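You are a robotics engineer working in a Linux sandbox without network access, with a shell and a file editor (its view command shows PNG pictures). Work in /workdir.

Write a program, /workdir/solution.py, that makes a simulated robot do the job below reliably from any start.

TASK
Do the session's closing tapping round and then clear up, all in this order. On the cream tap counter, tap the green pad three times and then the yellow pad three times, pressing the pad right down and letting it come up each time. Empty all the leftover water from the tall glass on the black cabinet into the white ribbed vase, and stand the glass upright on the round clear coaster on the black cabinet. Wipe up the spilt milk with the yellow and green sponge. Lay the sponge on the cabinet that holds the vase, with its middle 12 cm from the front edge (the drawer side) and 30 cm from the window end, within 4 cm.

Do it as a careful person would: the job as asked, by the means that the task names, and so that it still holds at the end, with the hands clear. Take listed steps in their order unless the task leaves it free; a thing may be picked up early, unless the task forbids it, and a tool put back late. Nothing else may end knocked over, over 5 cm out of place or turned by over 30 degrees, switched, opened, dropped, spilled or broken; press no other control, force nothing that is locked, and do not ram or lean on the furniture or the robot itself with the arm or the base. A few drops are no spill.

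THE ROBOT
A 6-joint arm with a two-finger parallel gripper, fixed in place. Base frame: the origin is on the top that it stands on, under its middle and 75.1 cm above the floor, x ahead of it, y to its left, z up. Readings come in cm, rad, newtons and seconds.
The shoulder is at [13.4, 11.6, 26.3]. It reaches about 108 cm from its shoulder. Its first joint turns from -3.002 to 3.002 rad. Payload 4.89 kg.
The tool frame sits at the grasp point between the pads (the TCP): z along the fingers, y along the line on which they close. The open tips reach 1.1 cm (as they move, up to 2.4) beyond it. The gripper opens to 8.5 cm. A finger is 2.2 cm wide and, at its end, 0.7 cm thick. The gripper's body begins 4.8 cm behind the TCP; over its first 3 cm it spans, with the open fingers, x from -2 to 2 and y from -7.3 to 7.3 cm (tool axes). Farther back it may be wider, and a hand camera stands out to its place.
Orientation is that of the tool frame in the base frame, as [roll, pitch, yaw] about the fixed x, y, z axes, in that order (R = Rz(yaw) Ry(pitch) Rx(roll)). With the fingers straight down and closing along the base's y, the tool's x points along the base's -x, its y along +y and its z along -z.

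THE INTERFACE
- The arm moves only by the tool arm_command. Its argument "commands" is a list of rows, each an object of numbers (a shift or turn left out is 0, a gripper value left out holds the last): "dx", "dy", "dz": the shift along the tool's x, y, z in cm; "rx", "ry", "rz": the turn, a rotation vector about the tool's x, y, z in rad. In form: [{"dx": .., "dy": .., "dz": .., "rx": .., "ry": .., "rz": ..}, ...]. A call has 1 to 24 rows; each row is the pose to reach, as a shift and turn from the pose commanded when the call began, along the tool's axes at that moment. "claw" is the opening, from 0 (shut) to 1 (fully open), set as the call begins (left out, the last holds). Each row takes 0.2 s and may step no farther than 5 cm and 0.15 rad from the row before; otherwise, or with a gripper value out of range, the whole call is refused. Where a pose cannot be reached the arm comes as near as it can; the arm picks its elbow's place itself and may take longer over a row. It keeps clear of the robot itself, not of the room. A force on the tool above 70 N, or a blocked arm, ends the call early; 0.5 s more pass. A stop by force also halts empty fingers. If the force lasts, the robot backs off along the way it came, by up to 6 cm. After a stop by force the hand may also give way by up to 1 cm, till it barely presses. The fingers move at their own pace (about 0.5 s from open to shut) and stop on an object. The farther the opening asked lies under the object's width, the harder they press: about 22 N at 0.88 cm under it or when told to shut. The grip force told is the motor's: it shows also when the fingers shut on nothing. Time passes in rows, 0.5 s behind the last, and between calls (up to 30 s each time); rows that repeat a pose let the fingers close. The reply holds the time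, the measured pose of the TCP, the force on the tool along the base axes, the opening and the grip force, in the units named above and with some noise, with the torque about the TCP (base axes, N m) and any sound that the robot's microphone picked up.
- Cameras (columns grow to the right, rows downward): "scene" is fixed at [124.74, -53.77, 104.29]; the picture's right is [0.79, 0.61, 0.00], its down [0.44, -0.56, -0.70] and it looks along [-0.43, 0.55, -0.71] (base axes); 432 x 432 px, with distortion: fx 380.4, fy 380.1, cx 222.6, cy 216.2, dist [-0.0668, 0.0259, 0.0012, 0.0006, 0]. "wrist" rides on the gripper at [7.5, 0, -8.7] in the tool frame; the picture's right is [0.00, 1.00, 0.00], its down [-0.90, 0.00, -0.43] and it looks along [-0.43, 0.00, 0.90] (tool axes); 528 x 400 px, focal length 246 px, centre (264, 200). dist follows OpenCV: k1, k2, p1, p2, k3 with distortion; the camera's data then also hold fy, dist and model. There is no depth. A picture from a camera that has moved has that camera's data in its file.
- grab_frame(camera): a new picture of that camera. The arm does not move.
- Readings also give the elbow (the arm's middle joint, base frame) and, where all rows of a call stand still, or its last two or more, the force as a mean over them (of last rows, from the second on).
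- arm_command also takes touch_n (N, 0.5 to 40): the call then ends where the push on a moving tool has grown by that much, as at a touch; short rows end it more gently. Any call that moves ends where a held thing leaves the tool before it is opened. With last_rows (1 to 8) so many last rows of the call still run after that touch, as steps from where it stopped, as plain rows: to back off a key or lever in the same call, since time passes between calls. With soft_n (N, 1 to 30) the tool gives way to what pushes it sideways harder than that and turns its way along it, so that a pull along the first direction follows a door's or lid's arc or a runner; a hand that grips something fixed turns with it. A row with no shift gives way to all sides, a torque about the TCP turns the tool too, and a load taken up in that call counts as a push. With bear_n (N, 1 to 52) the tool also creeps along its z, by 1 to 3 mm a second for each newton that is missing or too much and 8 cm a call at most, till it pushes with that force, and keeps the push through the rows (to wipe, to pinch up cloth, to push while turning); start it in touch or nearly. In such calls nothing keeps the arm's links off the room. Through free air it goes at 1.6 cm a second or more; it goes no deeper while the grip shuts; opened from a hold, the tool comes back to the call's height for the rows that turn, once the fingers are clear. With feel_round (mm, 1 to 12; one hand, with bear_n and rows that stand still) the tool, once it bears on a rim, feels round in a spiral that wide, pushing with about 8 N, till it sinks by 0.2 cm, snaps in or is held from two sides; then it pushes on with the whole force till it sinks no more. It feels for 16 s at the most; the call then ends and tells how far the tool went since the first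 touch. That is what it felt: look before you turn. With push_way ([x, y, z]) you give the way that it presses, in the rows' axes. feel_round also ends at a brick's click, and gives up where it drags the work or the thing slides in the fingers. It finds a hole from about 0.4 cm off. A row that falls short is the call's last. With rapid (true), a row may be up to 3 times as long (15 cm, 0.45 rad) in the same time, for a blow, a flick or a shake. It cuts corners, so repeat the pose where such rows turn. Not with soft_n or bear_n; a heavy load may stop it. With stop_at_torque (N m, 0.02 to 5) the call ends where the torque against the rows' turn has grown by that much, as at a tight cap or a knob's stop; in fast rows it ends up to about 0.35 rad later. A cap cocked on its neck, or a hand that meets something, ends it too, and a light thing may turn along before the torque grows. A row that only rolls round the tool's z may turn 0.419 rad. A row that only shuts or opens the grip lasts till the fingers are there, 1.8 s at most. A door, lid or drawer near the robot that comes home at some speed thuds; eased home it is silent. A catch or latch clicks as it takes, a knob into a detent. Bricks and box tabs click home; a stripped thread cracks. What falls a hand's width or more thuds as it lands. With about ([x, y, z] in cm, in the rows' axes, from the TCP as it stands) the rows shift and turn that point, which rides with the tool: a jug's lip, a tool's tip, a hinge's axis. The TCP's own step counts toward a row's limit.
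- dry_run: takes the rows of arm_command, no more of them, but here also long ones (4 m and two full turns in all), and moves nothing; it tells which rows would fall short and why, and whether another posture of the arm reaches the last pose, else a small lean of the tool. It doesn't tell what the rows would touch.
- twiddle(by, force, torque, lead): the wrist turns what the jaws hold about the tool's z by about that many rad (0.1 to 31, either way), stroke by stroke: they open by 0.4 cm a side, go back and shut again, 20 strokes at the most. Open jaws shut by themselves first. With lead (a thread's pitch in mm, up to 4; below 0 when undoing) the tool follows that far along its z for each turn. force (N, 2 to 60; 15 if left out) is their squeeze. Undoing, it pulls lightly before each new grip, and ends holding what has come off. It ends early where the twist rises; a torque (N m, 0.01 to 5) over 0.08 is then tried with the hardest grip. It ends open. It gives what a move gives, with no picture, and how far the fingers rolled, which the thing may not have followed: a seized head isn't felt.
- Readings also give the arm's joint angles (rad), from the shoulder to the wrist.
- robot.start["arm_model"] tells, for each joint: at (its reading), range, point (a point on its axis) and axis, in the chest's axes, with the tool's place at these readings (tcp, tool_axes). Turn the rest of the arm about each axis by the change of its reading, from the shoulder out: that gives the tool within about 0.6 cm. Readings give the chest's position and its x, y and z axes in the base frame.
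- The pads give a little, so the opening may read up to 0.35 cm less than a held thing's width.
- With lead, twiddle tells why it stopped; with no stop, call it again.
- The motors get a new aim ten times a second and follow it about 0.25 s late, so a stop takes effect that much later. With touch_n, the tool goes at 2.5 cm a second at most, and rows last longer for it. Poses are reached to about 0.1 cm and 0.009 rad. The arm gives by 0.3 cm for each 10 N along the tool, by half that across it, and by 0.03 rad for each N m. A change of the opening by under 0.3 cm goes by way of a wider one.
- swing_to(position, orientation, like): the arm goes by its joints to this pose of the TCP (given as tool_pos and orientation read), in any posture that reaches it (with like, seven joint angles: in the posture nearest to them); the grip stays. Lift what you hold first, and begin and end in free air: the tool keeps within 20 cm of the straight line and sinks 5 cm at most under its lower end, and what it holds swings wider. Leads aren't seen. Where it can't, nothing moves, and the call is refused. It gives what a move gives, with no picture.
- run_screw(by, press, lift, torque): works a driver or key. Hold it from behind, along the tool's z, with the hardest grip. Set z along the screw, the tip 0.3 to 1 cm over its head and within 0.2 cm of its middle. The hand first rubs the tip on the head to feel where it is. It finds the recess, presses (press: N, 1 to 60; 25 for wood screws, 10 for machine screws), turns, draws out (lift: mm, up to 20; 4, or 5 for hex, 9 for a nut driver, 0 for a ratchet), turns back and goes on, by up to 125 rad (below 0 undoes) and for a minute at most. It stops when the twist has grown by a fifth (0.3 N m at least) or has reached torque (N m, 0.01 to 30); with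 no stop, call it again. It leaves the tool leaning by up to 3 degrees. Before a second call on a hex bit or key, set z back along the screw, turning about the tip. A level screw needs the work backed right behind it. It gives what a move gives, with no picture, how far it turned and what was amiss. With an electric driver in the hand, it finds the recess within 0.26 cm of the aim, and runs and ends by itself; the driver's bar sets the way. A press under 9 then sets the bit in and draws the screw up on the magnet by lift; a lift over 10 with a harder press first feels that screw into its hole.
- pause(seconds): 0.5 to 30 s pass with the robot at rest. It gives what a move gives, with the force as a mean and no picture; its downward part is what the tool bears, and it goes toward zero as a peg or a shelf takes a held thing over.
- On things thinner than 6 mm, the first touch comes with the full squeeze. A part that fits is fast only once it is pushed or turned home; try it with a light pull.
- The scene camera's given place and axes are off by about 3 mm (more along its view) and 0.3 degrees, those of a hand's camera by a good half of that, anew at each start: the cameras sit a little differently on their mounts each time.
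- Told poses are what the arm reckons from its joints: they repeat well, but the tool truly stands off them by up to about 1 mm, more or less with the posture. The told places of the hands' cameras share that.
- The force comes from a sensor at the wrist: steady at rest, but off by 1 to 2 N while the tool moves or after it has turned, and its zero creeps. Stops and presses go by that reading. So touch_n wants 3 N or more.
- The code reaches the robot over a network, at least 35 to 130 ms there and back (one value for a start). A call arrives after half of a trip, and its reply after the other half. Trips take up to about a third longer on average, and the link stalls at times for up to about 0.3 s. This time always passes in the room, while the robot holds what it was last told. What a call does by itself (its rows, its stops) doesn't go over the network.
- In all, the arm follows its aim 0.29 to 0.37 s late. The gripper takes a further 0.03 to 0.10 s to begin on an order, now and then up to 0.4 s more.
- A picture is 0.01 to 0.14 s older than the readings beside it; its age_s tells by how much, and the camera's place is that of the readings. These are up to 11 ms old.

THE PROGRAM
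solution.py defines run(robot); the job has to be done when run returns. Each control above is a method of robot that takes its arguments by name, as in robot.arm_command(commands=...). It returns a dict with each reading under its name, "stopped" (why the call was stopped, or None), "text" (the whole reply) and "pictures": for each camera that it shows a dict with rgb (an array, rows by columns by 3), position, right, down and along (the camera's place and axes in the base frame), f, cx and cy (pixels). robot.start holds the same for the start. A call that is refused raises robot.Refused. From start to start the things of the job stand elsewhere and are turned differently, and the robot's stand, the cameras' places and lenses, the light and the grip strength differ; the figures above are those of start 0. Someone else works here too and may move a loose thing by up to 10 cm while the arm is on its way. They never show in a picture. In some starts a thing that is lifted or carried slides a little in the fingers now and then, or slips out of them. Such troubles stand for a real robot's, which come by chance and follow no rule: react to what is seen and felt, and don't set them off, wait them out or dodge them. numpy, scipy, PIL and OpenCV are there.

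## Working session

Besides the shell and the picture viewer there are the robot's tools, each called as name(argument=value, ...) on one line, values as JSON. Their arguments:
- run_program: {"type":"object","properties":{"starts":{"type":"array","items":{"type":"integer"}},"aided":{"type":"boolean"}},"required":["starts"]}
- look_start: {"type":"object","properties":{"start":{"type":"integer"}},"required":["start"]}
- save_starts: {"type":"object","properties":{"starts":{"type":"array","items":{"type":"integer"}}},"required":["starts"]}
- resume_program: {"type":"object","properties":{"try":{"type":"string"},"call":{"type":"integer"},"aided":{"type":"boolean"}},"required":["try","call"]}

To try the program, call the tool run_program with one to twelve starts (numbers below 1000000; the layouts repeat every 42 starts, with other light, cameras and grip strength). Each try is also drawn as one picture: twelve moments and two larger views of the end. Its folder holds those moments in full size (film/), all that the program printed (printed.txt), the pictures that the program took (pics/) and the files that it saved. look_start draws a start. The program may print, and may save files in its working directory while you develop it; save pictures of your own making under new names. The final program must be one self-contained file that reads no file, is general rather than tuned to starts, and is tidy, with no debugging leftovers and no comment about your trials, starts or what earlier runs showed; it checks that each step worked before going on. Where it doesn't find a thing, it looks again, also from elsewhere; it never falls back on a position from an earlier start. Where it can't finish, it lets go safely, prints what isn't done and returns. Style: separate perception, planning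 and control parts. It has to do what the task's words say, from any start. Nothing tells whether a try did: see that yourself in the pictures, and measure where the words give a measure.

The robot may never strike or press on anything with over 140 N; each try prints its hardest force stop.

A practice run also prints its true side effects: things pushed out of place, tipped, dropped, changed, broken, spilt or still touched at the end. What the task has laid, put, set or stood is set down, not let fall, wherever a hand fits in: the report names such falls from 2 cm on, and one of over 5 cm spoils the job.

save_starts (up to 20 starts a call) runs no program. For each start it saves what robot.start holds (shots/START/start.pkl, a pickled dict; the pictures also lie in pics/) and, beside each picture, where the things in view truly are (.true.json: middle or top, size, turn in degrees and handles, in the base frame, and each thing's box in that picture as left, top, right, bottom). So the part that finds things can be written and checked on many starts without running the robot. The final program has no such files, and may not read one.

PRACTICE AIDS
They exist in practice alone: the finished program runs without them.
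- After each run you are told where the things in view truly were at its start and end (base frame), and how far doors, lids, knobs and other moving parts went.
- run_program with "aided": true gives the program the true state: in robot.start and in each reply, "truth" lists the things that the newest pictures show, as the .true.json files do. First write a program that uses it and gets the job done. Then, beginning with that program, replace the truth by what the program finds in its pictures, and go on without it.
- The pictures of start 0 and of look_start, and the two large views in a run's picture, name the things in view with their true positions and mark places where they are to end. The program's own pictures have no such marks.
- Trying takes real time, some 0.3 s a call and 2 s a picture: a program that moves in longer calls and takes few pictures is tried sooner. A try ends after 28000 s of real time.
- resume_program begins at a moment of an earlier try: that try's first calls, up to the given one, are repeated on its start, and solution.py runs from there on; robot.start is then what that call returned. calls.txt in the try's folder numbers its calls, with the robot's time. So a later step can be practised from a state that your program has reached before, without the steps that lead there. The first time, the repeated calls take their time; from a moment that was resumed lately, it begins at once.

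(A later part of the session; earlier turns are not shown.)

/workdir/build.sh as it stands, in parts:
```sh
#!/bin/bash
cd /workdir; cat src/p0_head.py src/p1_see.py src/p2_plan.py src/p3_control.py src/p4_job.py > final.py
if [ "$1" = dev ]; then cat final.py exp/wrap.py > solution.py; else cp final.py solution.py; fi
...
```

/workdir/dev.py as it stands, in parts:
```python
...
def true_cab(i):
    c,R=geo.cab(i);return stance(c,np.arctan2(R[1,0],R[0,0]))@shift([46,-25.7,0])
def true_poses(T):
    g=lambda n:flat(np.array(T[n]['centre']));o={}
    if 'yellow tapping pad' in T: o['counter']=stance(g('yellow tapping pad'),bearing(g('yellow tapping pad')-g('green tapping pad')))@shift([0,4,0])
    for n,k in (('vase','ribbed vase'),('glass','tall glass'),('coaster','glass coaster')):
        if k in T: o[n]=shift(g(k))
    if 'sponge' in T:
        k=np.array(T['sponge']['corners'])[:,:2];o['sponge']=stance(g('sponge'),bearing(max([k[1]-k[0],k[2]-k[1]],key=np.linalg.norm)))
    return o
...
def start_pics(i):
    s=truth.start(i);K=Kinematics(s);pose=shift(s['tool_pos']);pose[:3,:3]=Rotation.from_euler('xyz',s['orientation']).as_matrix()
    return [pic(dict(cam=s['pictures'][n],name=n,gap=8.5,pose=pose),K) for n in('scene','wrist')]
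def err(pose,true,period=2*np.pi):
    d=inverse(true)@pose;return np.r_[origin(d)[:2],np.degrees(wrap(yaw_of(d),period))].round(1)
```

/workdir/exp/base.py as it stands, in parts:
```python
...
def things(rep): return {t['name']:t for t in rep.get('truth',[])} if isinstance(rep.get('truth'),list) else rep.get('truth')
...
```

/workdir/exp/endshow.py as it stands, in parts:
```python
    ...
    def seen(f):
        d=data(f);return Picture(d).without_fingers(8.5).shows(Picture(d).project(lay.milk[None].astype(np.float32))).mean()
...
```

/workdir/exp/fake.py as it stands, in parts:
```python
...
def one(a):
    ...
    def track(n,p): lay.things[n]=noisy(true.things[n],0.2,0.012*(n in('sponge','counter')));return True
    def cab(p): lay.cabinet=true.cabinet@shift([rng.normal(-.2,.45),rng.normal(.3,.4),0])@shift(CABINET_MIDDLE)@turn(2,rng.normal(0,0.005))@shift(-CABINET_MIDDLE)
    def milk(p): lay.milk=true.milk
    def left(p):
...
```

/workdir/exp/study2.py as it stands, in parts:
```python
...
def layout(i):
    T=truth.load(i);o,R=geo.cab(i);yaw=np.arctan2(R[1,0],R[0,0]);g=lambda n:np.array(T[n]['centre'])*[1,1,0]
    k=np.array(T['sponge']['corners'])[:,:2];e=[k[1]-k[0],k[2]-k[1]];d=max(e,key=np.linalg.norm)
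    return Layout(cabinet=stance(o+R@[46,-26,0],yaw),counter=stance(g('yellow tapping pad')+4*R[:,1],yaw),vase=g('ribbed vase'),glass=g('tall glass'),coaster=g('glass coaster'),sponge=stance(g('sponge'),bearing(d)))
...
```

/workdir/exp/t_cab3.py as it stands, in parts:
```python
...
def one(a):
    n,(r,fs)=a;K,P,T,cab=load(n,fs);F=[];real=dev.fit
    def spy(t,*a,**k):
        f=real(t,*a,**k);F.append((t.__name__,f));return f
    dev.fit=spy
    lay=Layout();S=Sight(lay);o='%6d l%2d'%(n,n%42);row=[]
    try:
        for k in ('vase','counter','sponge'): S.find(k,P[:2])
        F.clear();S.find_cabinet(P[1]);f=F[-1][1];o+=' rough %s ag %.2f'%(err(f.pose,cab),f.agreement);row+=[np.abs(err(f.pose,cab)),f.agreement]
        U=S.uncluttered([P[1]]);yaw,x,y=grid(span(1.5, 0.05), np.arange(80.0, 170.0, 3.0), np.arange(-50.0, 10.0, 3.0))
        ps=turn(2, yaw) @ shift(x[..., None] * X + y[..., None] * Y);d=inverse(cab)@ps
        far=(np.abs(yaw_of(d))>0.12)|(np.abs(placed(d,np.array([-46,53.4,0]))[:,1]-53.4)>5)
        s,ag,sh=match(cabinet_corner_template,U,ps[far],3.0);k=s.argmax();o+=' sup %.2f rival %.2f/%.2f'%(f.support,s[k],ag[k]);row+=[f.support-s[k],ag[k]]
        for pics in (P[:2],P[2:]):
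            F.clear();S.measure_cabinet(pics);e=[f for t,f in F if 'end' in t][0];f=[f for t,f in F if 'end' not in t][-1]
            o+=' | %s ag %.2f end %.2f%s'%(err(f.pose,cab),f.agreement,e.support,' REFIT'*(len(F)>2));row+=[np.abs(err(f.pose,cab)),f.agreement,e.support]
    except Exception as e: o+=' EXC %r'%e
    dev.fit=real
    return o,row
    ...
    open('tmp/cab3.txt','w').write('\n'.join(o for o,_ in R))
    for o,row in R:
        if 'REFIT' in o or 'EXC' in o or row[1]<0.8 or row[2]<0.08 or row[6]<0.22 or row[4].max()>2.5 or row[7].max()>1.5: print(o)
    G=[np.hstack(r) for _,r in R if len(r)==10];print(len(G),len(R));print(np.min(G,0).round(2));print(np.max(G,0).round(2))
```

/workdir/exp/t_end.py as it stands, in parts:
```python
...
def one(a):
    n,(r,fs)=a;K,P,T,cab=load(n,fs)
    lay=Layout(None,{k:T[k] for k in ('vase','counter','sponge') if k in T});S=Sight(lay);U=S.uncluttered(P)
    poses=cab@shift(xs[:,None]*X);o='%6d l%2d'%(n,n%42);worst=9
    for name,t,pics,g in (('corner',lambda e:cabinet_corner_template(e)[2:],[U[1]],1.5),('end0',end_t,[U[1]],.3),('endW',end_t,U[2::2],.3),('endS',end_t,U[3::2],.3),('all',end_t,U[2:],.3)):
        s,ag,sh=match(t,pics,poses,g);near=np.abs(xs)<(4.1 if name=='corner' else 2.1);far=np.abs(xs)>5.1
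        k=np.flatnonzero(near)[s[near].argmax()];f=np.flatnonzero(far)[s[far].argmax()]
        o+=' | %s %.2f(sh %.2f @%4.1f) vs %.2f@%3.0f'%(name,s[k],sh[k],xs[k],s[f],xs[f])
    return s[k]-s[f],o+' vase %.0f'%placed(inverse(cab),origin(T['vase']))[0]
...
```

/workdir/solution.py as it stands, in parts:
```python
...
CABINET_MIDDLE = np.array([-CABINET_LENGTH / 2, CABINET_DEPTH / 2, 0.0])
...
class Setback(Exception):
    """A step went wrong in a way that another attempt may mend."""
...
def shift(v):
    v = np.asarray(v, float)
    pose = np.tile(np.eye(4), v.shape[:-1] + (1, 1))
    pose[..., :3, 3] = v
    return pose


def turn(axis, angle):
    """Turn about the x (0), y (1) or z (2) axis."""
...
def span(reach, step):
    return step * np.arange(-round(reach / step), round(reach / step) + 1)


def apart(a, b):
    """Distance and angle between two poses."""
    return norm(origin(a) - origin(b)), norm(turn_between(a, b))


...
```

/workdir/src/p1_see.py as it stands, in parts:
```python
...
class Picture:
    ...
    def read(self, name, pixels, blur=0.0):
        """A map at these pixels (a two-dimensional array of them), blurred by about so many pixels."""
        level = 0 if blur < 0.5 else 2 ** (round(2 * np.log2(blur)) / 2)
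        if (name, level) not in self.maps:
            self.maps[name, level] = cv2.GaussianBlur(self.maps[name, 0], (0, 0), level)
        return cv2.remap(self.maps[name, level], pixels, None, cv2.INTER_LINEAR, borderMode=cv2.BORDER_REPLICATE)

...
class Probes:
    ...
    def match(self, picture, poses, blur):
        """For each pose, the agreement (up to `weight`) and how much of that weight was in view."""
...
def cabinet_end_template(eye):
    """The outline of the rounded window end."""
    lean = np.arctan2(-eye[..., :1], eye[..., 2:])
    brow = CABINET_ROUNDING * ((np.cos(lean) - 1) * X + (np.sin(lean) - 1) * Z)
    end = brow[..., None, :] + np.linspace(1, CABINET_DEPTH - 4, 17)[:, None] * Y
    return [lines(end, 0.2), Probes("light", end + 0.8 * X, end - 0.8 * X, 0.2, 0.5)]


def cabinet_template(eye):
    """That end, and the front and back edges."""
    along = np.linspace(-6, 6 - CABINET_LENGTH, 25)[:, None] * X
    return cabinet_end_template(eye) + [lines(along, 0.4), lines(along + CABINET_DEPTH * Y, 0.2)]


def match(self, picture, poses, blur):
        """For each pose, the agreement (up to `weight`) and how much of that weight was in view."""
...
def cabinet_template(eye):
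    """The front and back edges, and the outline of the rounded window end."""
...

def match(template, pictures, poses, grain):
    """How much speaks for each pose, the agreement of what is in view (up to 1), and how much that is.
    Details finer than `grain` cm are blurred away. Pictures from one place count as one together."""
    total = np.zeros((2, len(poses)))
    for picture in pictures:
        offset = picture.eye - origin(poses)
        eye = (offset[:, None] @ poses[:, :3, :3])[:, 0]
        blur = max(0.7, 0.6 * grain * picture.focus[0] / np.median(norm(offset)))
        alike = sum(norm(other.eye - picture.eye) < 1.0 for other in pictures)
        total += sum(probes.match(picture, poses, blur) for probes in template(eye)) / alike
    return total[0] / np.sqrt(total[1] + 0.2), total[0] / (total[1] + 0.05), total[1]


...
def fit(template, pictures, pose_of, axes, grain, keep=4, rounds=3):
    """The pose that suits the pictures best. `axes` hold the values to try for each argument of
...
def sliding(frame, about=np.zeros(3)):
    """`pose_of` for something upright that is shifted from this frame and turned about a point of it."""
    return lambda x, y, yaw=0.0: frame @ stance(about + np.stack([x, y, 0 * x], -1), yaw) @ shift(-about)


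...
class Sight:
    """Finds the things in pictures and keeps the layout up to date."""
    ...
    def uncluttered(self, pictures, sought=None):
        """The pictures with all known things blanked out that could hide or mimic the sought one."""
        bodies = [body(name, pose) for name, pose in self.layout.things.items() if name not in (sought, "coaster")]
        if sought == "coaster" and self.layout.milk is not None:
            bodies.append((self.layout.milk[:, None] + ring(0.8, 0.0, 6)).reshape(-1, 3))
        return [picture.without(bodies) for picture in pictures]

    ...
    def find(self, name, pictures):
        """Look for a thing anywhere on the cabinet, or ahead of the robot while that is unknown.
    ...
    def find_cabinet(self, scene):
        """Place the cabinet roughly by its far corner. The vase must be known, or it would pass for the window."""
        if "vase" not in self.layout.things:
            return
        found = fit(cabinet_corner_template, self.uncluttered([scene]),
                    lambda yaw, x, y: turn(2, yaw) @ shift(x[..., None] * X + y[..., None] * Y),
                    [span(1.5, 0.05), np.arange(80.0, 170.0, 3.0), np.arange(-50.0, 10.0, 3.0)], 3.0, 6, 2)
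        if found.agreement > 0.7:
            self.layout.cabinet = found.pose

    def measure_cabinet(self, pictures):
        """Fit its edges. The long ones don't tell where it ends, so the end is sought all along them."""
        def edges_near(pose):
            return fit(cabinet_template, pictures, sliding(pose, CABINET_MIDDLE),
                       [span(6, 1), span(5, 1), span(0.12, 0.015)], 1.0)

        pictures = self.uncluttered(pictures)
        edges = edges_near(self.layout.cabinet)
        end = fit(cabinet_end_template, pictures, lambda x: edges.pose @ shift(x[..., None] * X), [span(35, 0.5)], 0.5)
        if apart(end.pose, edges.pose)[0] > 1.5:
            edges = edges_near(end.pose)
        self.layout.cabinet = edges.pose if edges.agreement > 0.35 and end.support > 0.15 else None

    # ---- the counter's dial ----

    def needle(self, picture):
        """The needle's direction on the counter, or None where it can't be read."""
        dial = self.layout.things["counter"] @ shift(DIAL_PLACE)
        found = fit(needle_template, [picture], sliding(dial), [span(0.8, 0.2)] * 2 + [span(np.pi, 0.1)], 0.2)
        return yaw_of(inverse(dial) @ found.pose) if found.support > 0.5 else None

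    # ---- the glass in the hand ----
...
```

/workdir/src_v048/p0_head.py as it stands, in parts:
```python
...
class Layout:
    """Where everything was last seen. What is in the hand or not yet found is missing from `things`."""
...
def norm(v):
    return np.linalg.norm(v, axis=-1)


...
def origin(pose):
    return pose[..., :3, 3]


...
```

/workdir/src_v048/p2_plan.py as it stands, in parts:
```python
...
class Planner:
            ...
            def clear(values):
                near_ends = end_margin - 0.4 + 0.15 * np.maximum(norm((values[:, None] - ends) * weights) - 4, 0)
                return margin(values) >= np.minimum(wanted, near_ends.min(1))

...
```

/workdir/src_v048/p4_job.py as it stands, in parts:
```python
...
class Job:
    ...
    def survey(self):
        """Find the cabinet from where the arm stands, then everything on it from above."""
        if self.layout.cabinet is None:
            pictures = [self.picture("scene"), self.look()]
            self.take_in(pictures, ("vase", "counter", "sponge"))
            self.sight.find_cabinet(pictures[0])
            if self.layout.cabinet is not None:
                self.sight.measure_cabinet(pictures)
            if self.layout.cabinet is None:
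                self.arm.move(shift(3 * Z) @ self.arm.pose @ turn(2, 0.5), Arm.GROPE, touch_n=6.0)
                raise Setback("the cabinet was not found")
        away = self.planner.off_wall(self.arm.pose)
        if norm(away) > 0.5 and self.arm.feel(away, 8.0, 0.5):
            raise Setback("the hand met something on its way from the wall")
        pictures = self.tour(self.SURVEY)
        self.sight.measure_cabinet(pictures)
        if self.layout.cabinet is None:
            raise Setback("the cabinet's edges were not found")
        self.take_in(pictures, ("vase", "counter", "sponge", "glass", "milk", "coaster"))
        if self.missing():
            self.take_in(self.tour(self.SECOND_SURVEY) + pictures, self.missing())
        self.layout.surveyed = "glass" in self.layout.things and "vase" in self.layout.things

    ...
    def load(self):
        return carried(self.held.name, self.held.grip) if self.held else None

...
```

```bash
cd /workdir && sed -i 's/\[span(6, 1), span(5, 1), span(0.12, 0.015)\], 1.0)/[span(6, 1), span(6, 1), span(0.15, 0.015)], 1.0)/' src/p1_see.py && python3 - <<'E'
p='exp/t_cab3.py';s=open(p).read()
s=s.replace("s,ag,sh=match(cabinet_corner_template,U,ps[far],3.0)","s,ag,sh=np.hstack([match(cabinet_corner_template,U,q,3.0) for q in np.array_split(ps[far],7)])")
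s=s.replace("o+=' EXC %r'%e","o+=(' EXC %r'%e)[:50]")
s=s.replace("    for o,row in R:\n        if","    for o,row in R:\n        if len(row)<10 or")
open(p,'w').write(s)
E
time ./py exp/t_cab3.py 2>&1 | cut -c1-220 | tail -40
```

```text
    61 l19 rough [ 1.1  4.9 -0.1] ag 0.88 sup 0.74 rival 0.67/0.79 | [-0.2  0.5 -0.1] ag 0.70 end 0.53 | [ 0.   0.  -0.1] ag 0.67 end 0.61
     1 l 1 rough [ 1.  -2.6 -2.9] ag 0.86 sup 0.70 rival 0.63/0.75 | [ 0.6 -0.5 -0.4] ag 0.61 end 0.45 | [ 0.2  0.2 -0.1] ag 0.70 end 0.57
    29 l29 rough [-0.1 -0.7 -2.1] ag 0.89 sup 0.65 rival 0.59/0.77 | [-0.4  0.3  0. ] ag 0.61 end 0.35 | [0.2 0.4 0.1] ag 0.69 end 0.39
    35 l35 rough [-1.3  5.3  2.1] ag 0.86 sup 0.65 rival 0.58/0.81 | [-1.3  0.5 -0.2] ag 0.61 end 0.39 | [-0.2  0.5  0. ] ag 0.62 end 0.39
    37 l37 rough [ 1.1  1.2 -1.4] ag 0.91 sup 0.81 rival 0.75/0.84 | [0.6 0.6 0.5] ag 0.57 end 0.44 | [-0.   0.6  0.3] ag 0.70 end 0.61
    22 l22 rough [-1.1  1.4 -0.7] ag 0.93 sup 0.86 rival 0.79/0.82 | [ 0.6 -0.3 -0.1] ag 0.68 end 0.42 | [0.1 0.3 0. ] ag 0.77 end 0.61
  1109 l17 rough [0.6 3.  2.1] ag 0.90 sup 0.75 rival 0.68/0.73 | [ 0.3 -0.2 -0.2] ag 0.64 end 0.33 | [-0.   0.1 -0.3] ag 0.64 end 0.54
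158311 l13 rough [3.7 1.9 0.7] ag 0.91 sup 0.72 rival 0.64/0.78 | [-0.7 -1.4 -1.1] ag 0.59 end 0.40 | [-0.2 -0.  -0.1] ag 0.66 end 0.49
 20567 l29 rough [4.2 2.6 0.7] ag 0.88 sup 0.67 rival 0.60/0.72 | [-0.6  0.8  0.2] ag 0.66 end 0.47 | [-0.3  0.3 -0. ] ag 0.68 end 0.52
184543 l37 rough [-3.2 -1.  -0.7] ag 0.91 sup 0.76 rival 0.69/0.77 | [-1.   0.1 -0.3] ag 0.67 end 0.54 | [-0.2  0.6  0.3] ag 0.72 end 0.60
210003 l 3 rough [0.4 5.4 2.9] ag 0.88 sup 0.65 rival 0.57/0.73 | [-0.6  0.  -0.3] ag 0.63 end 0.37 | [-0.8 -0.  -0.1] ag 0.71 end 0.49
875585 l11 rough [-0.3  4.3 -0.7] ag 0.92 sup 0.87 rival 0.81/0.85 | [ 0.7 -0.1 -0.3] ag 0.71 end 0.44 | [ 0.5  0.3 -0.2] ag 0.77 end 0.59
314227 l25 rough [-5.5  0.4  0.6] ag 0.91 sup 0.64 rival 0.55/0.81 | [-1.3  0.  -0. ] ag 0.68 end 0.39 | [-2.   0.2  0.1] ag 0.68 end 0.46
350111 l41 rough [-2.5 -4.4 -5.1] ag 0.88 sup 0.68 rival 0.62/0.69 | [0.4 0.  0. ] ag 0.78 end 0.46 | [0.2 0.2 0.1] ag 0.74 end 0.56
448603 l 1 rough [-2.7 -4.  -5.7] ag 0.89 sup 0.70 rival 0.64/0.82 | [-0.7  0.3  0.1] ag 0.62 end 0.39 | [-1.2 -0.1 -0.5] ag 0.69 end 0.47
697668 l 6 rough [-1.9  2.2  0. ] ag 0.92 sup 0.78 rival 0.71/0.83 | [-0.7 -0.2 -0.5] ag 0.62 end 0.44 | [-0.1  0.1 -0.1] ag 0.71 end 0.64
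741522 l12 rough [-16.    3.1   2.9] ag 0.82 sup 0.60 rival 0.51/0.65 | [-2.  -0.9 -0.8] ag 0.69 end 0.31 REFIT | [-1.   0.1 -0. ] ag 0.67 end 0.36
136 136
[0.   0.   0.   0.8  0.06 0.6  0.   0.   0.   0.49 0.24 0.   0.   0.
 0.53 0.32]
[16.    5.8   5.7   0.95  0.19  0.85  2.5   1.7   1.7   0.81  0.57  2.
  0.8   0.8   0.82  0.72]
real	5m37.094s
user	10m53.028s
sys	0m7.936s
```

```bash
cd /workdir && ls shots | wc -l && ls shots | sort -n | tr '\n' ' ' | cut -c1-900; cat truth.py; python3 - <<'E'
import random
random.seed(5001)
for k in range(6): print([42*random.randrange(100,23800)+(20*k+i)%42 for i in range(20)])
E
```

```text
60
0 1 2 3 4 5 6 7 8 9 10 11 12 13 14 15 16 17 18 19 20 21 22 23 24 25 26 27 28 29 30 31 32 33 34 35 36 37 38 39 40 41 42 43 44 45 46 47 48 49 50 51 52 53 54 55 56 57 58 59 
import pickle,json,numpy as np
def load(i):
    T={}
    for j in (i,i%42,i%42+42):
        try:
            for c in ('wrist','scene'):
                for t in json.load(open(f'/workdir/shots/{j}/pics/000_{c}.true.json'))['things']: T.setdefault(t['name'],t)
        except FileNotFoundError: pass
    return T
def start(i): return pickle.load(open(f'/workdir/shots/{i}/start.pkl','rb'))
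if __name__=='__main__':
  for i in range(42):
    T=load(i)
    if 'right cabinet top' not in T: print(i,'no cab');continue
    c=T['right cabinet top'];a=np.radians(c['yaw']);R=np.array([[np.cos(a),-np.sin(a)],[np.sin(a),np.cos(a)]])
    f=lambda p:np.round((np.array(p[:2])-c['top'][:2])@R,1).tolist()
    k=np.array(T['sponge']['corners'])[:,:2];e=[k[1]-k[0],k[2]-k[1]];L=[np.linalg.norm(x) for x in e];d=e[int(np.argmax(L))]
    yaw=(np.degrees(np.arctan2(d[1],d[0])-a)+90)%180-90
    print(i,'base',f([6,0]),'G',f(T['green tapping pad']['centre']),'gl',f(T['tall glass']['centre']),'co',f(T['glass coaster']['centre']),'v',f(T['ribbed vase']['centre']),'sp',f(T['sponge']['centre']),np.round(L,1),round(yaw),'| r_v %.1f r_sp %.1f'%tuple(np.hypot(T[n]['centre'][0]-6,T[n]['centre'][1]) for n in ('ribbed vase','sponge')))
[788970, 409711, 868898, 584811, 783262, 761675, 168636, 74515, 179600, 984657, 792676, 299765, 748830, 529087, 642824, 644505, 961060, 269867, 532956, 547615]
[71588, 544341, 769336, 726329, 995844, 783241, 571016, 772827, 312634, 477653, 199320, 553759, 720836, 18975, 499162, 529571, 507564, 576277, 729746, 445743]
[121546, 357755, 694764, 210169, 649700, 161451, 947482, 840467, 314628, 817537, 510560, 147975, 901918, 400565, 529296, 480157, 483812, 685959, 179314, 18035]
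[210312, 871225, 514310, 415233, 595750, 432413, 687774, 121153, 557534, 498231, 707350, 182981, 587736, 802273, 109442, 646329, 459346, 463337, 359010, 611137]
[366404, 477369, 274090, 609503, 554232, 318067, 474350, 550917, 38476, 361835, 312780, 305557, 672932, 326685, 107908, 467849, 579696, 960301, 287042, 18159]
[194728, 468695, 546186, 541483, 804782, 408681, 926836, 401165, 598608, 988285, 301082, 914619, 950698, 753467, 337332, 219229, 383072, 697317, 572074, 24563]
```

save_starts(starts=[788970,409711,868898,584811,783262,761675,168636,74515,179600,984657,792676,299765,748830,529087,642824,644505,961060,269867,532956,547615])

```text
shots/788970: start.pkl, pics/000_scene.true.json, pics/000_wrist.true.json
shots/409711: start.pkl, pics/000_scene.true.json, pics/000_wrist.true.json
shots/868898: start.pkl, pics/000_scene.true.json, pics/000_wrist.true.json
shots/584811: start.pkl, pics/000_scene.true.json, pics/000_wrist.true.json
shots/783262: start.pkl, pics/000_scene.true.json, pics/000_wrist.true.json
shots/761675: start.pkl, pics/000_scene.true.json, pics/000_wrist.true.json
shots/168636: start.pkl, pics/000_scene.true.json, pics/000_wrist.true.json
shots/74515: start.pkl, pics/000_scene.true.json, pics/000_wrist.true.json
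shots/179600: start.pkl, pics/000_scene.true.json, pics/000_wrist.true.json
shots/984657: start.pkl, pics/000_scene.true.json, pics/000_wrist.true.json
shots/792676: start.pkl, pics/000_scene.true.json, pics/000_wrist.true.json
shots/299765: start.pkl, pics/000_scene.true.json, pics/000_wrist.true.json
shots/748830: start.pkl, pics/000_scene.true.json, pics/000_wrist.true.json
shots/529087: start.pkl, pics/000_scene.true.json, pics/000_wrist.true.json
shots/642824: start.pkl, pics/000_scene.true.json, pics/000_wrist.true.json
shots/644505: start.pkl, pics/000_scene.true.json, pics/000_wrist.true.json
shots/961060: start.pkl, pics/000_scene.true.json, pics/000_wrist.true.json
shots/269867: start.pkl, pics/000_scene.true.json, pics/000_wrist.true.json
shots/532956: start.pkl, pics/000_scene.true.json, pics/000_wrist.true.json
shots/547615: start.pkl, pics/000_scene.true.json, pics/000_wrist.true.json
```

save_starts(starts=[71588,544341,769336,726329,995844,783241,571016,772827,312634,477653,199320,553759,720836,18975,499162,529571,507564,576277,729746,445743])

```text
shots/71588: start.pkl, pics/000_scene.true.json, pics/000_wrist.true.json
shots/544341: start.pkl, pics/000_scene.true.json, pics/000_wrist.true.json
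shots/769336: start.pkl, pics/000_scene.true.json, pics/000_wrist.true.json
shots/726329: start.pkl, pics/000_scene.true.json, pics/000_wrist.true.json
shots/995844: start.pkl, pics/000_scene.true.json, pics/000_wrist.true.json
shots/783241: start.pkl, pics/000_scene.true.json, pics/000_wrist.true.json
shots/571016: start.pkl, pics/000_scene.true.json, pics/000_wrist.true.json
shots/772827: start.pkl, pics/000_scene.true.json, pics/000_wrist.true.json
shots/312634: start.pkl, pics/000_scene.true.json, pics/000_wrist.true.json
shots/477653: start.pkl, pics/000_scene.true.json, pics/000_wrist.true.json
shots/199320: start.pkl, pics/000_scene.true.json, pics/000_wrist.true.json
shots/553759: start.pkl, pics/000_scene.true.json, pics/000_wrist.true.json
shots/720836: start.pkl, pics/000_scene.true.json, pics/000_wrist.true.json
shots/18975: start.pkl, pics/000_scene.true.json, pics/000_wrist.true.json
shots/499162: start.pkl, pics/000_scene.true.json, pics/000_wrist.true.json
shots/529571: start.pkl, pics/000_scene.true.json, pics/000_wrist.true.json
shots/507564: start.pkl, pics/000_scene.true.json, pics/000_wrist.true.json
shots/576277: start.pkl, pics/000_scene.true.json, pics/000_wrist.true.json
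shots/729746: start.pkl, pics/000_scene.true.json, pics/000_wrist.true.json
shots/445743: start.pkl, pics/000_scene.true.json, pics/000_wrist.true.json
```

save_starts(starts=[121546,357755,694764,210169,649700,161451,947482,840467,314628,817537,510560,147975,901918,400565,529296,480157,483812,685959,179314,18035])

```text
shots/121546: start.pkl, pics/000_scene.true.json, pics/000_wrist.true.json
shots/357755: start.pkl, pics/000_scene.true.json, pics/000_wrist.true.json
shots/694764: start.pkl, pics/000_scene.true.json, pics/000_wrist.true.json
shots/210169: start.pkl, pics/000_scene.true.json, pics/000_wrist.true.json
shots/649700: start.pkl, pics/000_scene.true.json, pics/000_wrist.true.json
shots/161451: start.pkl, pics/000_scene.true.json, pics/000_wrist.true.json
shots/947482: start.pkl, pics/000_scene.true.json, pics/000_wrist.true.json
shots/840467: start.pkl, pics/000_scene.true.json, pics/000_wrist.true.json
shots/314628: start.pkl, pics/000_scene.true.json, pics/000_wrist.true.json
shots/817537: start.pkl, pics/000_scene.true.json, pics/000_wrist.true.json
shots/510560: start.pkl, pics/000_scene.true.json, pics/000_wrist.true.json
shots/147975: start.pkl, pics/000_scene.true.json, pics/000_wrist.true.json
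shots/901918: start.pkl, pics/000_scene.true.json, pics/000_wrist.true.json
shots/400565: start.pkl, pics/000_scene.true.json, pics/000_wrist.true.json
shots/529296: start.pkl, pics/000_scene.true.json, pics/000_wrist.true.json
shots/480157: start.pkl, pics/000_scene.true.json, pics/000_wrist.true.json
shots/483812: start.pkl, pics/000_scene.true.json, pics/000_wrist.true.json
shots/685959: start.pkl, pics/000_scene.true.json, pics/000_wrist.true.json
shots/179314: start.pkl, pics/000_scene.true.json, pics/000_wrist.true.json
shots/18035: start.pkl, pics/000_scene.true.json, pics/000_wrist.true.json
```

save_starts(starts=[210312,871225,514310,415233,595750,432413,687774,121153,557534,498231,707350,182981,587736,802273,109442,646329,459346,463337,359010,611137])

```text
shots/210312: start.pkl, pics/000_scene.true.json, pics/000_wrist.true.json
shots/871225: start.pkl, pics/000_scene.true.json, pics/000_wrist.true.json
shots/514310: start.pkl, pics/000_scene.true.json, pics/000_wrist.true.json
shots/415233: start.pkl, pics/000_scene.true.json, pics/000_wrist.true.json
shots/595750: start.pkl, pics/000_scene.true.json, pics/000_wrist.true.json
shots/432413: start.pkl, pics/000_scene.true.json, pics/000_wrist.true.json
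shots/687774: start.pkl, pics/000_scene.true.json, pics/000_wrist.true.json
shots/121153: start.pkl, pics/000_scene.true.json, pics/000_wrist.true.json
shots/557534: start.pkl, pics/000_scene.true.json, pics/000_wrist.true.json
shots/498231: start.pkl, pics/000_scene.true.json, pics/000_wrist.true.json
shots/707350: start.pkl, pics/000_scene.true.json, pics/000_wrist.true.json
shots/182981: start.pkl, pics/000_scene.true.json, pics/000_wrist.true.json
shots/587736: start.pkl, pics/000_scene.true.json, pics/000_wrist.true.json
shots/802273: start.pkl, pics/000_scene.true.json, pics/000_wrist.true.json
shots/109442: start.pkl, pics/000_scene.true.json, pics/000_wrist.true.json
shots/646329: start.pkl, pics/000_scene.true.json, pics/000_wrist.true.json
shots/459346: start.pkl, pics/000_scene.true.json, pics/000_wrist.true.json
shots/463337: start.pkl, pics/000_scene.true.json, pics/000_wrist.true.json
shots/359010: start.pkl, pics/000_scene.true.json, pics/000_wrist.true.json
shots/611137: start.pkl, pics/000_scene.true.json, pics/000_wrist.true.json
```

save_starts(starts=[366404,477369,274090,609503,554232,318067,474350,550917,38476,361835,312780,305557,672932,326685,107908,467849,579696,960301,287042,18159])

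```text
shots/366404: start.pkl, pics/000_scene.true.json, pics/000_wrist.true.json
shots/477369: start.pkl, pics/000_scene.true.json, pics/000_wrist.true.json
shots/274090: start.pkl, pics/000_scene.true.json, pics/000_wrist.true.json
shots/609503: start.pkl, pics/000_scene.true.json, pics/000_wrist.true.json
shots/554232: start.pkl, pics/000_scene.true.json, pics/000_wrist.true.json
shots/318067: start.pkl, pics/000_scene.true.json, pics/000_wrist.true.json
shots/474350: start.pkl, pics/000_scene.true.json, pics/000_wrist.true.json
shots/550917: start.pkl, pics/000_scene.true.json, pics/000_wrist.true.json
shots/38476: start.pkl, pics/000_scene.true.json, pics/000_wrist.true.json
shots/361835: start.pkl, pics/000_scene.true.json, pics/000_wrist.true.json
shots/312780: start.pkl, pics/000_scene.true.json, pics/000_wrist.true.json
shots/305557: start.pkl, pics/000_scene.true.json, pics/000_wrist.true.json
shots/672932: start.pkl, pics/000_scene.true.json, pics/000_wrist.true.json
shots/326685: start.pkl, pics/000_scene.true.json, pics/000_wrist.true.json
shots/107908: start.pkl, pics/000_scene.true.json, pics/000_wrist.true.json
shots/467849: start.pkl, pics/000_scene.true.json, pics/000_wrist.true.json
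shots/579696: start.pkl, pics/000_scene.true.json, pics/000_wrist.true.json
shots/960301: start.pkl, pics/000_scene.true.json, pics/000_wrist.true.json
shots/287042: start.pkl, pics/000_scene.true.json, pics/000_wrist.true.json
shots/18159: start.pkl, pics/000_scene.true.json, pics/000_wrist.true.json
```

save_starts(starts=[194728,468695,546186,541483,804782,408681,926836,401165,598608,988285,301082,914619,950698,753467,337332,219229,383072,697317,572074,24563])

```text
shots/194728: start.pkl, pics/000_scene.true.json, pics/000_wrist.true.json
shots/468695: start.pkl, pics/000_scene.true.json, pics/000_wrist.true.json
shots/546186: start.pkl, pics/000_scene.true.json, pics/000_wrist.true.json
shots/541483: start.pkl, pics/000_scene.true.json, pics/000_wrist.true.json
shots/804782: start.pkl, pics/000_scene.true.json, pics/000_wrist.true.json
shots/408681: start.pkl, pics/000_scene.true.json, pics/000_wrist.true.json
shots/926836: start.pkl, pics/000_scene.true.json, pics/000_wrist.true.json
shots/401165: start.pkl, pics/000_scene.true.json, pics/000_wrist.true.json
shots/598608: start.pkl, pics/000_scene.true.json, pics/000_wrist.true.json
shots/988285: start.pkl, pics/000_scene.true.json, pics/000_wrist.true.json
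shots/301082: start.pkl, pics/000_scene.true.json, pics/000_wrist.true.json
shots/914619: start.pkl, pics/000_scene.true.json, pics/000_wrist.true.json
shots/950698: start.pkl, pics/000_scene.true.json, pics/000_wrist.true.json
shots/753467: start.pkl, pics/000_scene.true.json, pics/000_wrist.true.json
shots/337332: start.pkl, pics/000_scene.true.json, pics/000_wrist.true.json
shots/219229: start.pkl, pics/000_scene.true.json, pics/000_wrist.true.json
shots/383072: start.pkl, pics/000_scene.true.json, pics/000_wrist.true.json
shots/697317: start.pkl, pics/000_scene.true.json, pics/000_wrist.true.json
shots/572074: start.pkl, pics/000_scene.true.json, pics/000_wrist.true.json
shots/24563: start.pkl, pics/000_scene.true.json, pics/000_wrist.true.json
```

```bash
cd /workdir && cat > exp/t_first.py <<'E'
from dev import *
import sys,dev,os
from multiprocessing import Pool
def one(n):
    P=start_pics(n);T=true_poses(truth.load(n));cab=true_cab(n%42);F=[];real=dev.fit
    def spy(t,*a,**k):
        f=real(t,*a,**k);F.append((t.__name__,f));return f
    dev.fit=spy
    lay=Layout();S=Sight(lay);o='%6d l%2d'%(n,n%42);row=[];bad=False
    try:
        for k in ('vase','counter','sponge'):
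            F.clear();S.find(k,P);e=norm(origin(lay.things[k])-origin(T[k])) if k in lay.things else -1
            o+=' %s %.1f/%.2f'%(k[0],e,F[0][1].support);bad|=not 0<=e<3
        F.clear();S.find_cabinet(P[0]);f=F[-1][1];o+=' rough %s ag %.2f'%(err(f.pose,cab),f.agreement);row+=[np.abs(err(f.pose,cab)),f.agreement]
        F.clear();S.measure_cabinet(P);e=[f for t,f in F if 'end' in t][0];f=[f for t,f in F if 'end' not in t][-1]
        o+=' | %s ag %.2f end %.2f%s'%(err(f.pose,cab),f.agreement,e.support,' REFIT'*(len(F)>2));row+=[np.abs(err(f.pose,cab)),f.agreement,e.support]
        bad|=len(F)>2 or row[1]<0.78 or row[2].max()>2.5 or row[4]<0.22
    except Exception as e: o+=(' EXC %r'%e)[:50];bad=True
    dev.fit=real
    return o,row,bad
if __name__=='__main__':
    N=[int(x) for x in sys.argv[1:]] or sorted(map(int,os.listdir('shots')))
    with Pool(2) as p: R=p.map(one,N,1)
    open('tmp/first.txt','w').write('\n'.join(r[0] for r in R))
    for o,row,bad in R:
        if bad or len(N)<10: print(o)
    G=[np.hstack(r) for _,r,_ in R if len(r)==5];print(len(G),len(R));print(np.min(G,0).round(2));print(np.max(G,0).round(2))
E
time ./py exp/t_first.py 2>&1 | cut -c1-200 | tail -40
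```

```text
     3 l 3 v 0.7/0.95 c 0.2/1.06 s -1.0/0.63 rough [-4.2  2.2  0. ] ag 0.88 | [-1.  -0.7 -0.8] ag 0.60 end 0.54
    13 l13 v 0.7/0.97 c 0.5/1.00 s -1.0/0.62 rough [-0.2  1.7  0. ] ag 0.91 | [-1.8 -1.  -1.1] ag 0.54 end 0.28
    33 l33 v 0.2/0.95 c 0.4/1.10 s -1.0/0.60 rough [-4.6  1.5 -1.4] ag 0.84 | [-0.5  1.   0.6] ag 0.67 end 0.37
    46 l 4 v 0.9/0.92 c 0.4/1.08 s -1.0/0.60 rough [-2.3 -1.  -3.6] ag 0.91 | [-0.4  1.   0.4] ag 0.76 end 0.45
    47 l 5 v 0.7/0.94 c 0.1/1.01 s -1.0/0.58 rough [-2.5  0.1 -0.7] ag 0.91 | [-0.3 -0.  -0.4] ag 0.66 end 0.42
    52 l10 v 1.0/0.95 c 0.5/1.00 s -1.0/0.48 rough [-3.2  5.   3.6] ag 0.87 | [-0.7  0.8  0.1] ag 0.73 end 0.34
107908 l10 v 0.7/0.92 c 0.2/1.11 s -1.0/0.61 rough [-0.3  1.6 -0.7] ag 0.90 | [-0.4 -0.2 -0.3] ag 0.62 end 0.36
109442 l32 v 0.7/0.84 c 0.1/1.15 s -1.0/0.58 rough [-4.7 -1.8 -5.7] ag 0.82 | [-0.2  0.3 -0.1] ag 0.69 end 0.45
161451 l 3 v 1.0/1.03 c 0.0/1.19 s 0.3/0.68 rough [0.2 3.8 2.1] ag 0.73 | [ 0.3  0.2 -0.1] ag 0.55 end 0.31
459346 l34 v 2.5/1.02 c 1.1/0.86 s -1.0/0.55 rough [-4.9  3.8  4.3] ag 0.85 | [-2.2 -1.4 -1.4] ag 0.49 end 0.29
572074 l34 v 0.9/0.99 c 0.4/0.84 s -1.0/0.63 rough [1.7 3.4 0.7] ag 0.93 | [1.  0.2 0.1] ag 0.53 end 0.42
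697317 l33 v 0.2/1.01 c 0.1/1.10 s 0.4/0.89 rough [-0.3  5.2  2.1] ag 0.91 | [-0.3  0.5  0. ] ag 0.74 end 0.21
707350 l28 v 1.8/0.94 c 0.3/0.89 s -1.0/0.55 rough [-1.9  6.5  2.9] ag 0.88 | [ 0.1  0.6 -0.9] ag 0.49 end 0.39
720836 l32 v 0.8/1.12 c 0.9/1.07 s 0.6/0.89 rough [1.5 4.1 0.7] ag 0.93 | [ 0.3 -0.5 -0.3] ag 0.67 end 0.18
180 180
[0.   0.   0.   0.73 0.   0.   0.   0.49 0.18]
[7.1  6.6  8.7  0.95 2.2  1.7  1.4  0.83 0.58]
real	6m3.096s
user	11m50.326s
sys	0m4.098s
```

```bash
cd /workdir && python3 - <<'E'
p='src/p1_see.py';s=open(p).read()
s=s.replace("        if found.agreement > 0.7:\n            self.layout.cabinet = found.pose","        if found.agreement > 0.6:\n            self.layout.cabinet = found.pose")
a=s.index('    def measure_cabinet(self, pictures):');b=s.index("    # ---- the counter's dial ----")
s=s[:a]+'''    def measure_cabinet(self, pictures):
        """Fit its edges. The long ones don't show where it ends, so the end is sought all along them.
        Tells whether both they and the end were plainly seen."""
        def edges_near(pose):
            return fit(cabinet_template, pictures, sliding(pose, CABINET_MIDDLE),
                       [span(6, 1), span(6, 1), span(0.21, 0.015)], 1.0)

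        pictures = self.uncluttered(pictures)
        edges = edges_near(self.layout.cabinet)
        end = fit(cabinet_end_template, pictures, lambda x: edges.pose @ shift(x[..., None] * X), [span(35, 0.5)], 0.5)
        ended = end.support > 0.15
        if ended and apart(end.pose, edges.pose)[0] > 1.5:
            edges = edges_near(end.pose)
        self.layout.cabinet = edges.pose if edges.agreement > 0.35 else None
        return ended and self.layout.cabinet is not None

'''+s[b:]
open(p,'w').write(s)
p='src/p4_job.py';s=open(p).read()
old='''        self.sight.measure_cabinet(pictures)
        if self.layout.cabinet is None:
            raise Setback("the cabinet's edges were not found")
'''
assert old in s
s=s.replace(old,'''        if not self.sight.measure_cabinet(pictures):
            raise Setback("the cabinet's edges were not found")
''')
open(p,'w').write(s)
p='exp/fake.py';s=open(p).read()
s=s.replace("@turn(2,rng.normal(0,0.005))@shift(-CABINET_MIDDLE)\n","@turn(2,rng.normal(0,0.005))@shift(-CABINET_MIDDLE);return True\n");open(p,'w').write(s)
E
./py exp/t_first.py 161451 720836 697317 109442 459346 707350 && ./py exp/t_cab2.py 741522 | grep '^m' && ./py exp/fake.py 0 1 0 12 41 && ./build.sh && awk 'length>120' solution.py | wc -l && diff <(cat src_v048/*.py) <(cat src/*.py) | head -90
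```

```text
161451 l 3 v 1.0/1.03 c 0.0/1.19 s 0.3/0.68 rough [0.2 3.8 2.1] ag 0.73 | [ 0.3  0.2 -0.1] ag 0.55 end 0.31
720836 l32 v 0.8/1.12 c 0.9/1.07 s 0.6/0.89 rough [1.5 4.1 0.7] ag 0.93 | [ 0.3 -0.5 -0.3] ag 0.67 end 0.18
697317 l33 v 0.2/1.01 c 0.1/1.10 s 0.4/0.89 rough [-0.3  5.2  2.1] ag 0.91 | [-0.3  0.5  0. ] ag 0.74 end 0.21
109442 l32 v 0.7/0.84 c 0.1/1.15 s -1.0/0.58 rough [-4.7 -1.8 -5.7] ag 0.82 | [-0.2  0.3 -0.1] ag 0.69 end 0.45
459346 l34 v 2.5/1.02 c 1.1/0.86 s -1.0/0.55 rough [-4.9  3.8  4.3] ag 0.85 | [-2.2 -1.4 -1.4] ag 0.49 end 0.29
707350 l28 v 1.8/0.94 c 0.3/0.89 s -1.0/0.55 rough [-1.9  6.5  2.9] ag 0.88 | [ 0.1  0.6 -0.9] ag 0.49 end 0.39
6 6
[0.2  1.8  0.7  0.73 0.1  0.2  0.   0.49 0.18]
[4.9  6.5  5.7  0.93 2.2  1.4  1.4  0.74 0.45]
m1 [-2.  -0.9 -0.8]
m2 [-1.   0.1 -0. ]
12/0 ok t 192 picks 1 minmargin 1.4  
41/0 ok t 198 picks 1 minmargin 1.1  
2 of 2
1744 final.py
0
373a374,492
> def cabinet_end_template(eye):
>     """The outline of the rounded window end."""
>     lean = np.arctan2(-eye[..., :1], eye[..., 2:])
>     brow = CABINET_ROUNDING * ((np.cos(lean) - 1) * X + (np.sin(lean) - 1) * Z)
>     end = brow[..., None, :] + np.linspace(1, CABINET_DEPTH - 4, 17)[:, None] * Y
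>     return [lines(end, 0.2), Probes("light", end + 0.8 * X, end - 0.8 * X, 0.2, 0.5)]
> 
> 
> def cabinet_template(eye):
>     """That end, and the front and back edges."""
>     along = np.linspace(-6, 6 - CABINET_LENGTH, 25)[:, None] * X
>     return cabinet_end_template(eye) + [lines(along, 0.4), lines(along + CABINET_DEPTH * Y, 0.2)]
> 
> 
> def match(self, picture, poses, blur):
>         """For each pose, the agreement (up to `weight`) and how much of that weight was in view."""
>         a, b = picture.project(placed(poses, self.a)), picture.project(placed(poses, self.b))
>         shown = picture.shows(a) & picture.shows(b)
>         if self.name == "edge":
>             (x, y), slope = np.moveaxis(b - a, -1, 0), picture.read("edge", (a + b) / 2, blur)
>             agreement = ((y * y - x * x) * slope[..., 0] - 2 * x * y * slope[..., 1]) / (x * x + y * y + 1e-6)
>         else:
>             step = picture.read(self.name, a, blur) - picture.read(self.name, b, blur)
>             agreement = np.clip(step / self.contrast, -1, 1)
>         return self.weight * np.array([(agreement * shown).mean(-1), shown.mean(-1)])
> 
> 
> def lines(points, weight=1.0):
>     return Probes("edge", points[..., :-1, :], points[..., 1:, :], weight)
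> 
> 
> def circle(radius, height, count=32):
>     return ring(radius, height, count)[np.arange(count + 1) % count]
> 
> 
> def rectangle(half, height, count=6):
>     corners = np.c_[np.array([[1, 1], [-1, 1], [-1, -1], [1, -1], [1, 1]]) * half, np.full(5, height)]
>     sides = [np.linspace(a, b, count, endpoint=False) for a, b in itertools.pairwise(corners)]
>     return np.vstack(sides + [corners[:1]])
> 
> 
> # Each template gives the probes of a thing for a camera at `eye` in the thing's own frame.
> 
> def counter_template(eye):
>     pads = [Probes(name, np.r_[place, 0] + ring(1.3, PAD_TOP, 6), np.r_[place, 0] + ring(2.9, 4.2, 6), 0.22, contrast)
>             for (name, place), contrast in zip(PAD_PLACES.items(), (0.3, 0.6, 0.55))]
>     return pads + [lines(rectangle(COUNTER_HALF - 0.3, COUNTER_TOP), 0.34)]
> 
> 
> def needle_template(eye):
>     needle = np.linspace([0.9, 0, 3.9], [2.3, 0, 3.9], 6)
>     return [Probes("red", needle, needle + side * Y, 0.3, 0.6) for side in (-0.5, 0.5)] + [
>         Probes("yellow", ring(0.3, 4.0, 8), ring(0.8, 4.0, 8), 0.4, 0.7)]
> 
> 
> def sponge_template(eye):
>     borders = [Probes("green", *(rectangle(SPONGE_HALF + side * width, SPONGE_HEIGHT, 4)[1:] for side in (-1, 1)),
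>                       weight, 0.35) for width, weight in ((0.6, 0.5), (0.2, 0.25))]
>     return borders + [lines(rectangle(SPONGE_HALF, SPONGE_HEIGHT, 4), 0.25)]
> 
> 
> def belly_outline(eye, swell):
>     """The lower part of the outline of the vase's belly, taken as a spheroid and enlarged by `swell`."""
>     seen_from = (eye - BELLY_MIDDLE)[..., None, :] / BELLY_HALF
>     far, towards = np.maximum(norm(seen_from), 1.1)[..., None], unit(seen_from)
>     side, angles = unit(np.cross(Z, towards)), np.linspace(0.3, -np.pi - 0.3, 21)[:, None]
>     outward = np.cos(angles) * side + np.sin(angles) * np.cross(towards, side)
>     return BELLY_MIDDLE + swell * BELLY_HALF * (towards / far + np.sqrt(1 - far ** -2) * outward)
> 
> 
> def mouth_template(eye):
>     lip, hole = (ring(VASE_MOUTH + width, VASE_HEIGHT, 24) for width in (0.5, -0.8))
>     return [lines(circle(VASE_MOUTH, VASE_HEIGHT), 0.4), Probes("light", lip, hole, 0.6, 0.6)]
> 
> 
> def vase_template(eye):
>     return mouth_template(eye) + [lines(belly_outline(eye, 1.0), 0.2),
>                                   Probes("light", belly_outline(eye, 0.94), belly_outline(eye, 1.06), 0.3, 0.5)]
> 
> 
> def glass_sides(eye, lowest, weight):
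>     graze = np.arccos(np.minimum(GLASS_RADIUS / norm(eye[..., :2]), 1))
>     heights = np.linspace(lowest, GLASS_HEIGHT - 0.7, 11)[:, None] * Z
>     return [lines(GLASS_RADIUS * heading(bearing(eye) + side * graze)[..., None, :] + heights, weight / 2)
>             for side in (-1, 1)]
> 
> 
> def glass_outline_template(eye, weight=1.0):
>     rim = lines(circle((GLASS_RADIUS + GLASS_BORE) / 2, GLASS_HEIGHT), 0.56 * weight)
```

```bash
cd /workdir && python3 - <<'E'
new=open('src/p1_see.py').read();s=open('src_v048/p1_see.py').read()
tmpl=new[new.index('def cabinet_end_template(eye):'):new.index('def match(self, picture, poses, blur):\n        """For each pose',new.index('def cabinet_end_template(eye):'))]
s=s[:s.index('def cabinet_template(eye):')]+tmpl+s[s.index('def match(template, pictures'):]
A,B='    def measure_cabinet(self, pictures):',"    # ---- the counter's dial ----"
s=s[:s.index(A)]+new[new.index(A):new.index(B)]+s[s.index(B):]
s=s.replace("        if found.agreement > 0.7:\n","        if found.agreement > 0.6:\n")
open('src/p1_see.py','w').write(s)
E
./build.sh && awk 'length>120' solution.py | wc -l && diff <(cat src_v048/*.py) <(cat src/*.py); grep -E '^(def|class) ' solution.py | sort | uniq -d; ./py exp/t_first.py 161451 720836 && ./py exp/t_cab2.py 741522 | grep '^m'; cmp solution.py final.py && echo same
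```

```text
1629 final.py
0
374,375c374,375
< def cabinet_template(eye):
<     """The front and back edges, and the outline of the rounded window end."""
---
> def cabinet_end_template(eye):
>     """The outline of the rounded window end."""
378a379,383
>     return [lines(end, 0.2), Probes("light", end + 0.8 * X, end - 0.8 * X, 0.2, 0.5)]
> 
> 
> def cabinet_template(eye):
>     """That end, and the front and back edges."""
380,381c385
<     return [lines(along, 0.4), lines(along + CABINET_DEPTH * Y, 0.2), lines(end, 0.2),
<             Probes("light", end + 0.8 * X, end - 0.8 * X, 0.2, 0.5)]
---
>     return cabinet_end_template(eye) + [lines(along, 0.4), lines(along + CABINET_DEPTH * Y, 0.2)]
516c520
<         if found.agreement > 0.7:
---
>         if found.agreement > 0.6:
520,522c524,537
<         found = fit(cabinet_template, self.uncluttered(pictures), sliding(self.layout.cabinet, CABINET_MIDDLE),
<                     [span(6, 1), span(5, 1), span(0.12, 0.015)], 1.0)
<         self.layout.cabinet = found.pose if found.agreement > 0.35 else None
---
>         """Fit its edges. The long ones don't show where it ends, so the end is sought all along them.
>         Tells whether both they and the end were plainly seen."""
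>         def edges_near(pose):
>             return fit(cabinet_template, pictures, sliding(pose, CABINET_MIDDLE),
>                        [span(6, 1), span(6, 1), span(0.21, 0.015)], 1.0)
> 
>         pictures = self.uncluttered(pictures)
>         edges = edges_near(self.layout.cabinet)
>         end = fit(cabinet_end_template, pictures, lambda x: edges.pose @ shift(x[..., None] * X), [span(35, 0.5)], 0.5)
>         ended = end.support > 0.15
>         if ended and apart(end.pose, edges.pose)[0] > 1.5:
>             edges = edges_near(end.pose)
>         self.layout.cabinet = edges.pose if edges.agreement > 0.35 else None
>         return ended and self.layout.cabinet is not None
1273,1274c1288
<         self.sight.measure_cabinet(pictures)
<         if self.layout.cabinet is None:
---
>         if not self.sight.measure_cabinet(pictures):
161451 l 3 v 1.0/1.03 c 0.0/1.19 s 0.3/0.68 rough [0.2 3.8 2.1] ag 0.73 | [ 0.3  0.2 -0.1] ag 0.55 end 0.31
720836 l32 v 0.8/1.12 c 0.9/1.07 s 0.6/0.89 rough [1.5 4.1 0.7] ag 0.93 | [ 0.3 -0.5 -0.3] ag 0.67 end 0.18
2 2
[0.2  3.8  0.7  0.73 0.3  0.2  0.1  0.55 0.18]
[1.5  4.1  2.1  0.93 0.3  0.5  0.3  0.67 0.31]
m1 [-2.  -0.9 -0.8]
m2 [-1.   0.1 -0. ]
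same
```

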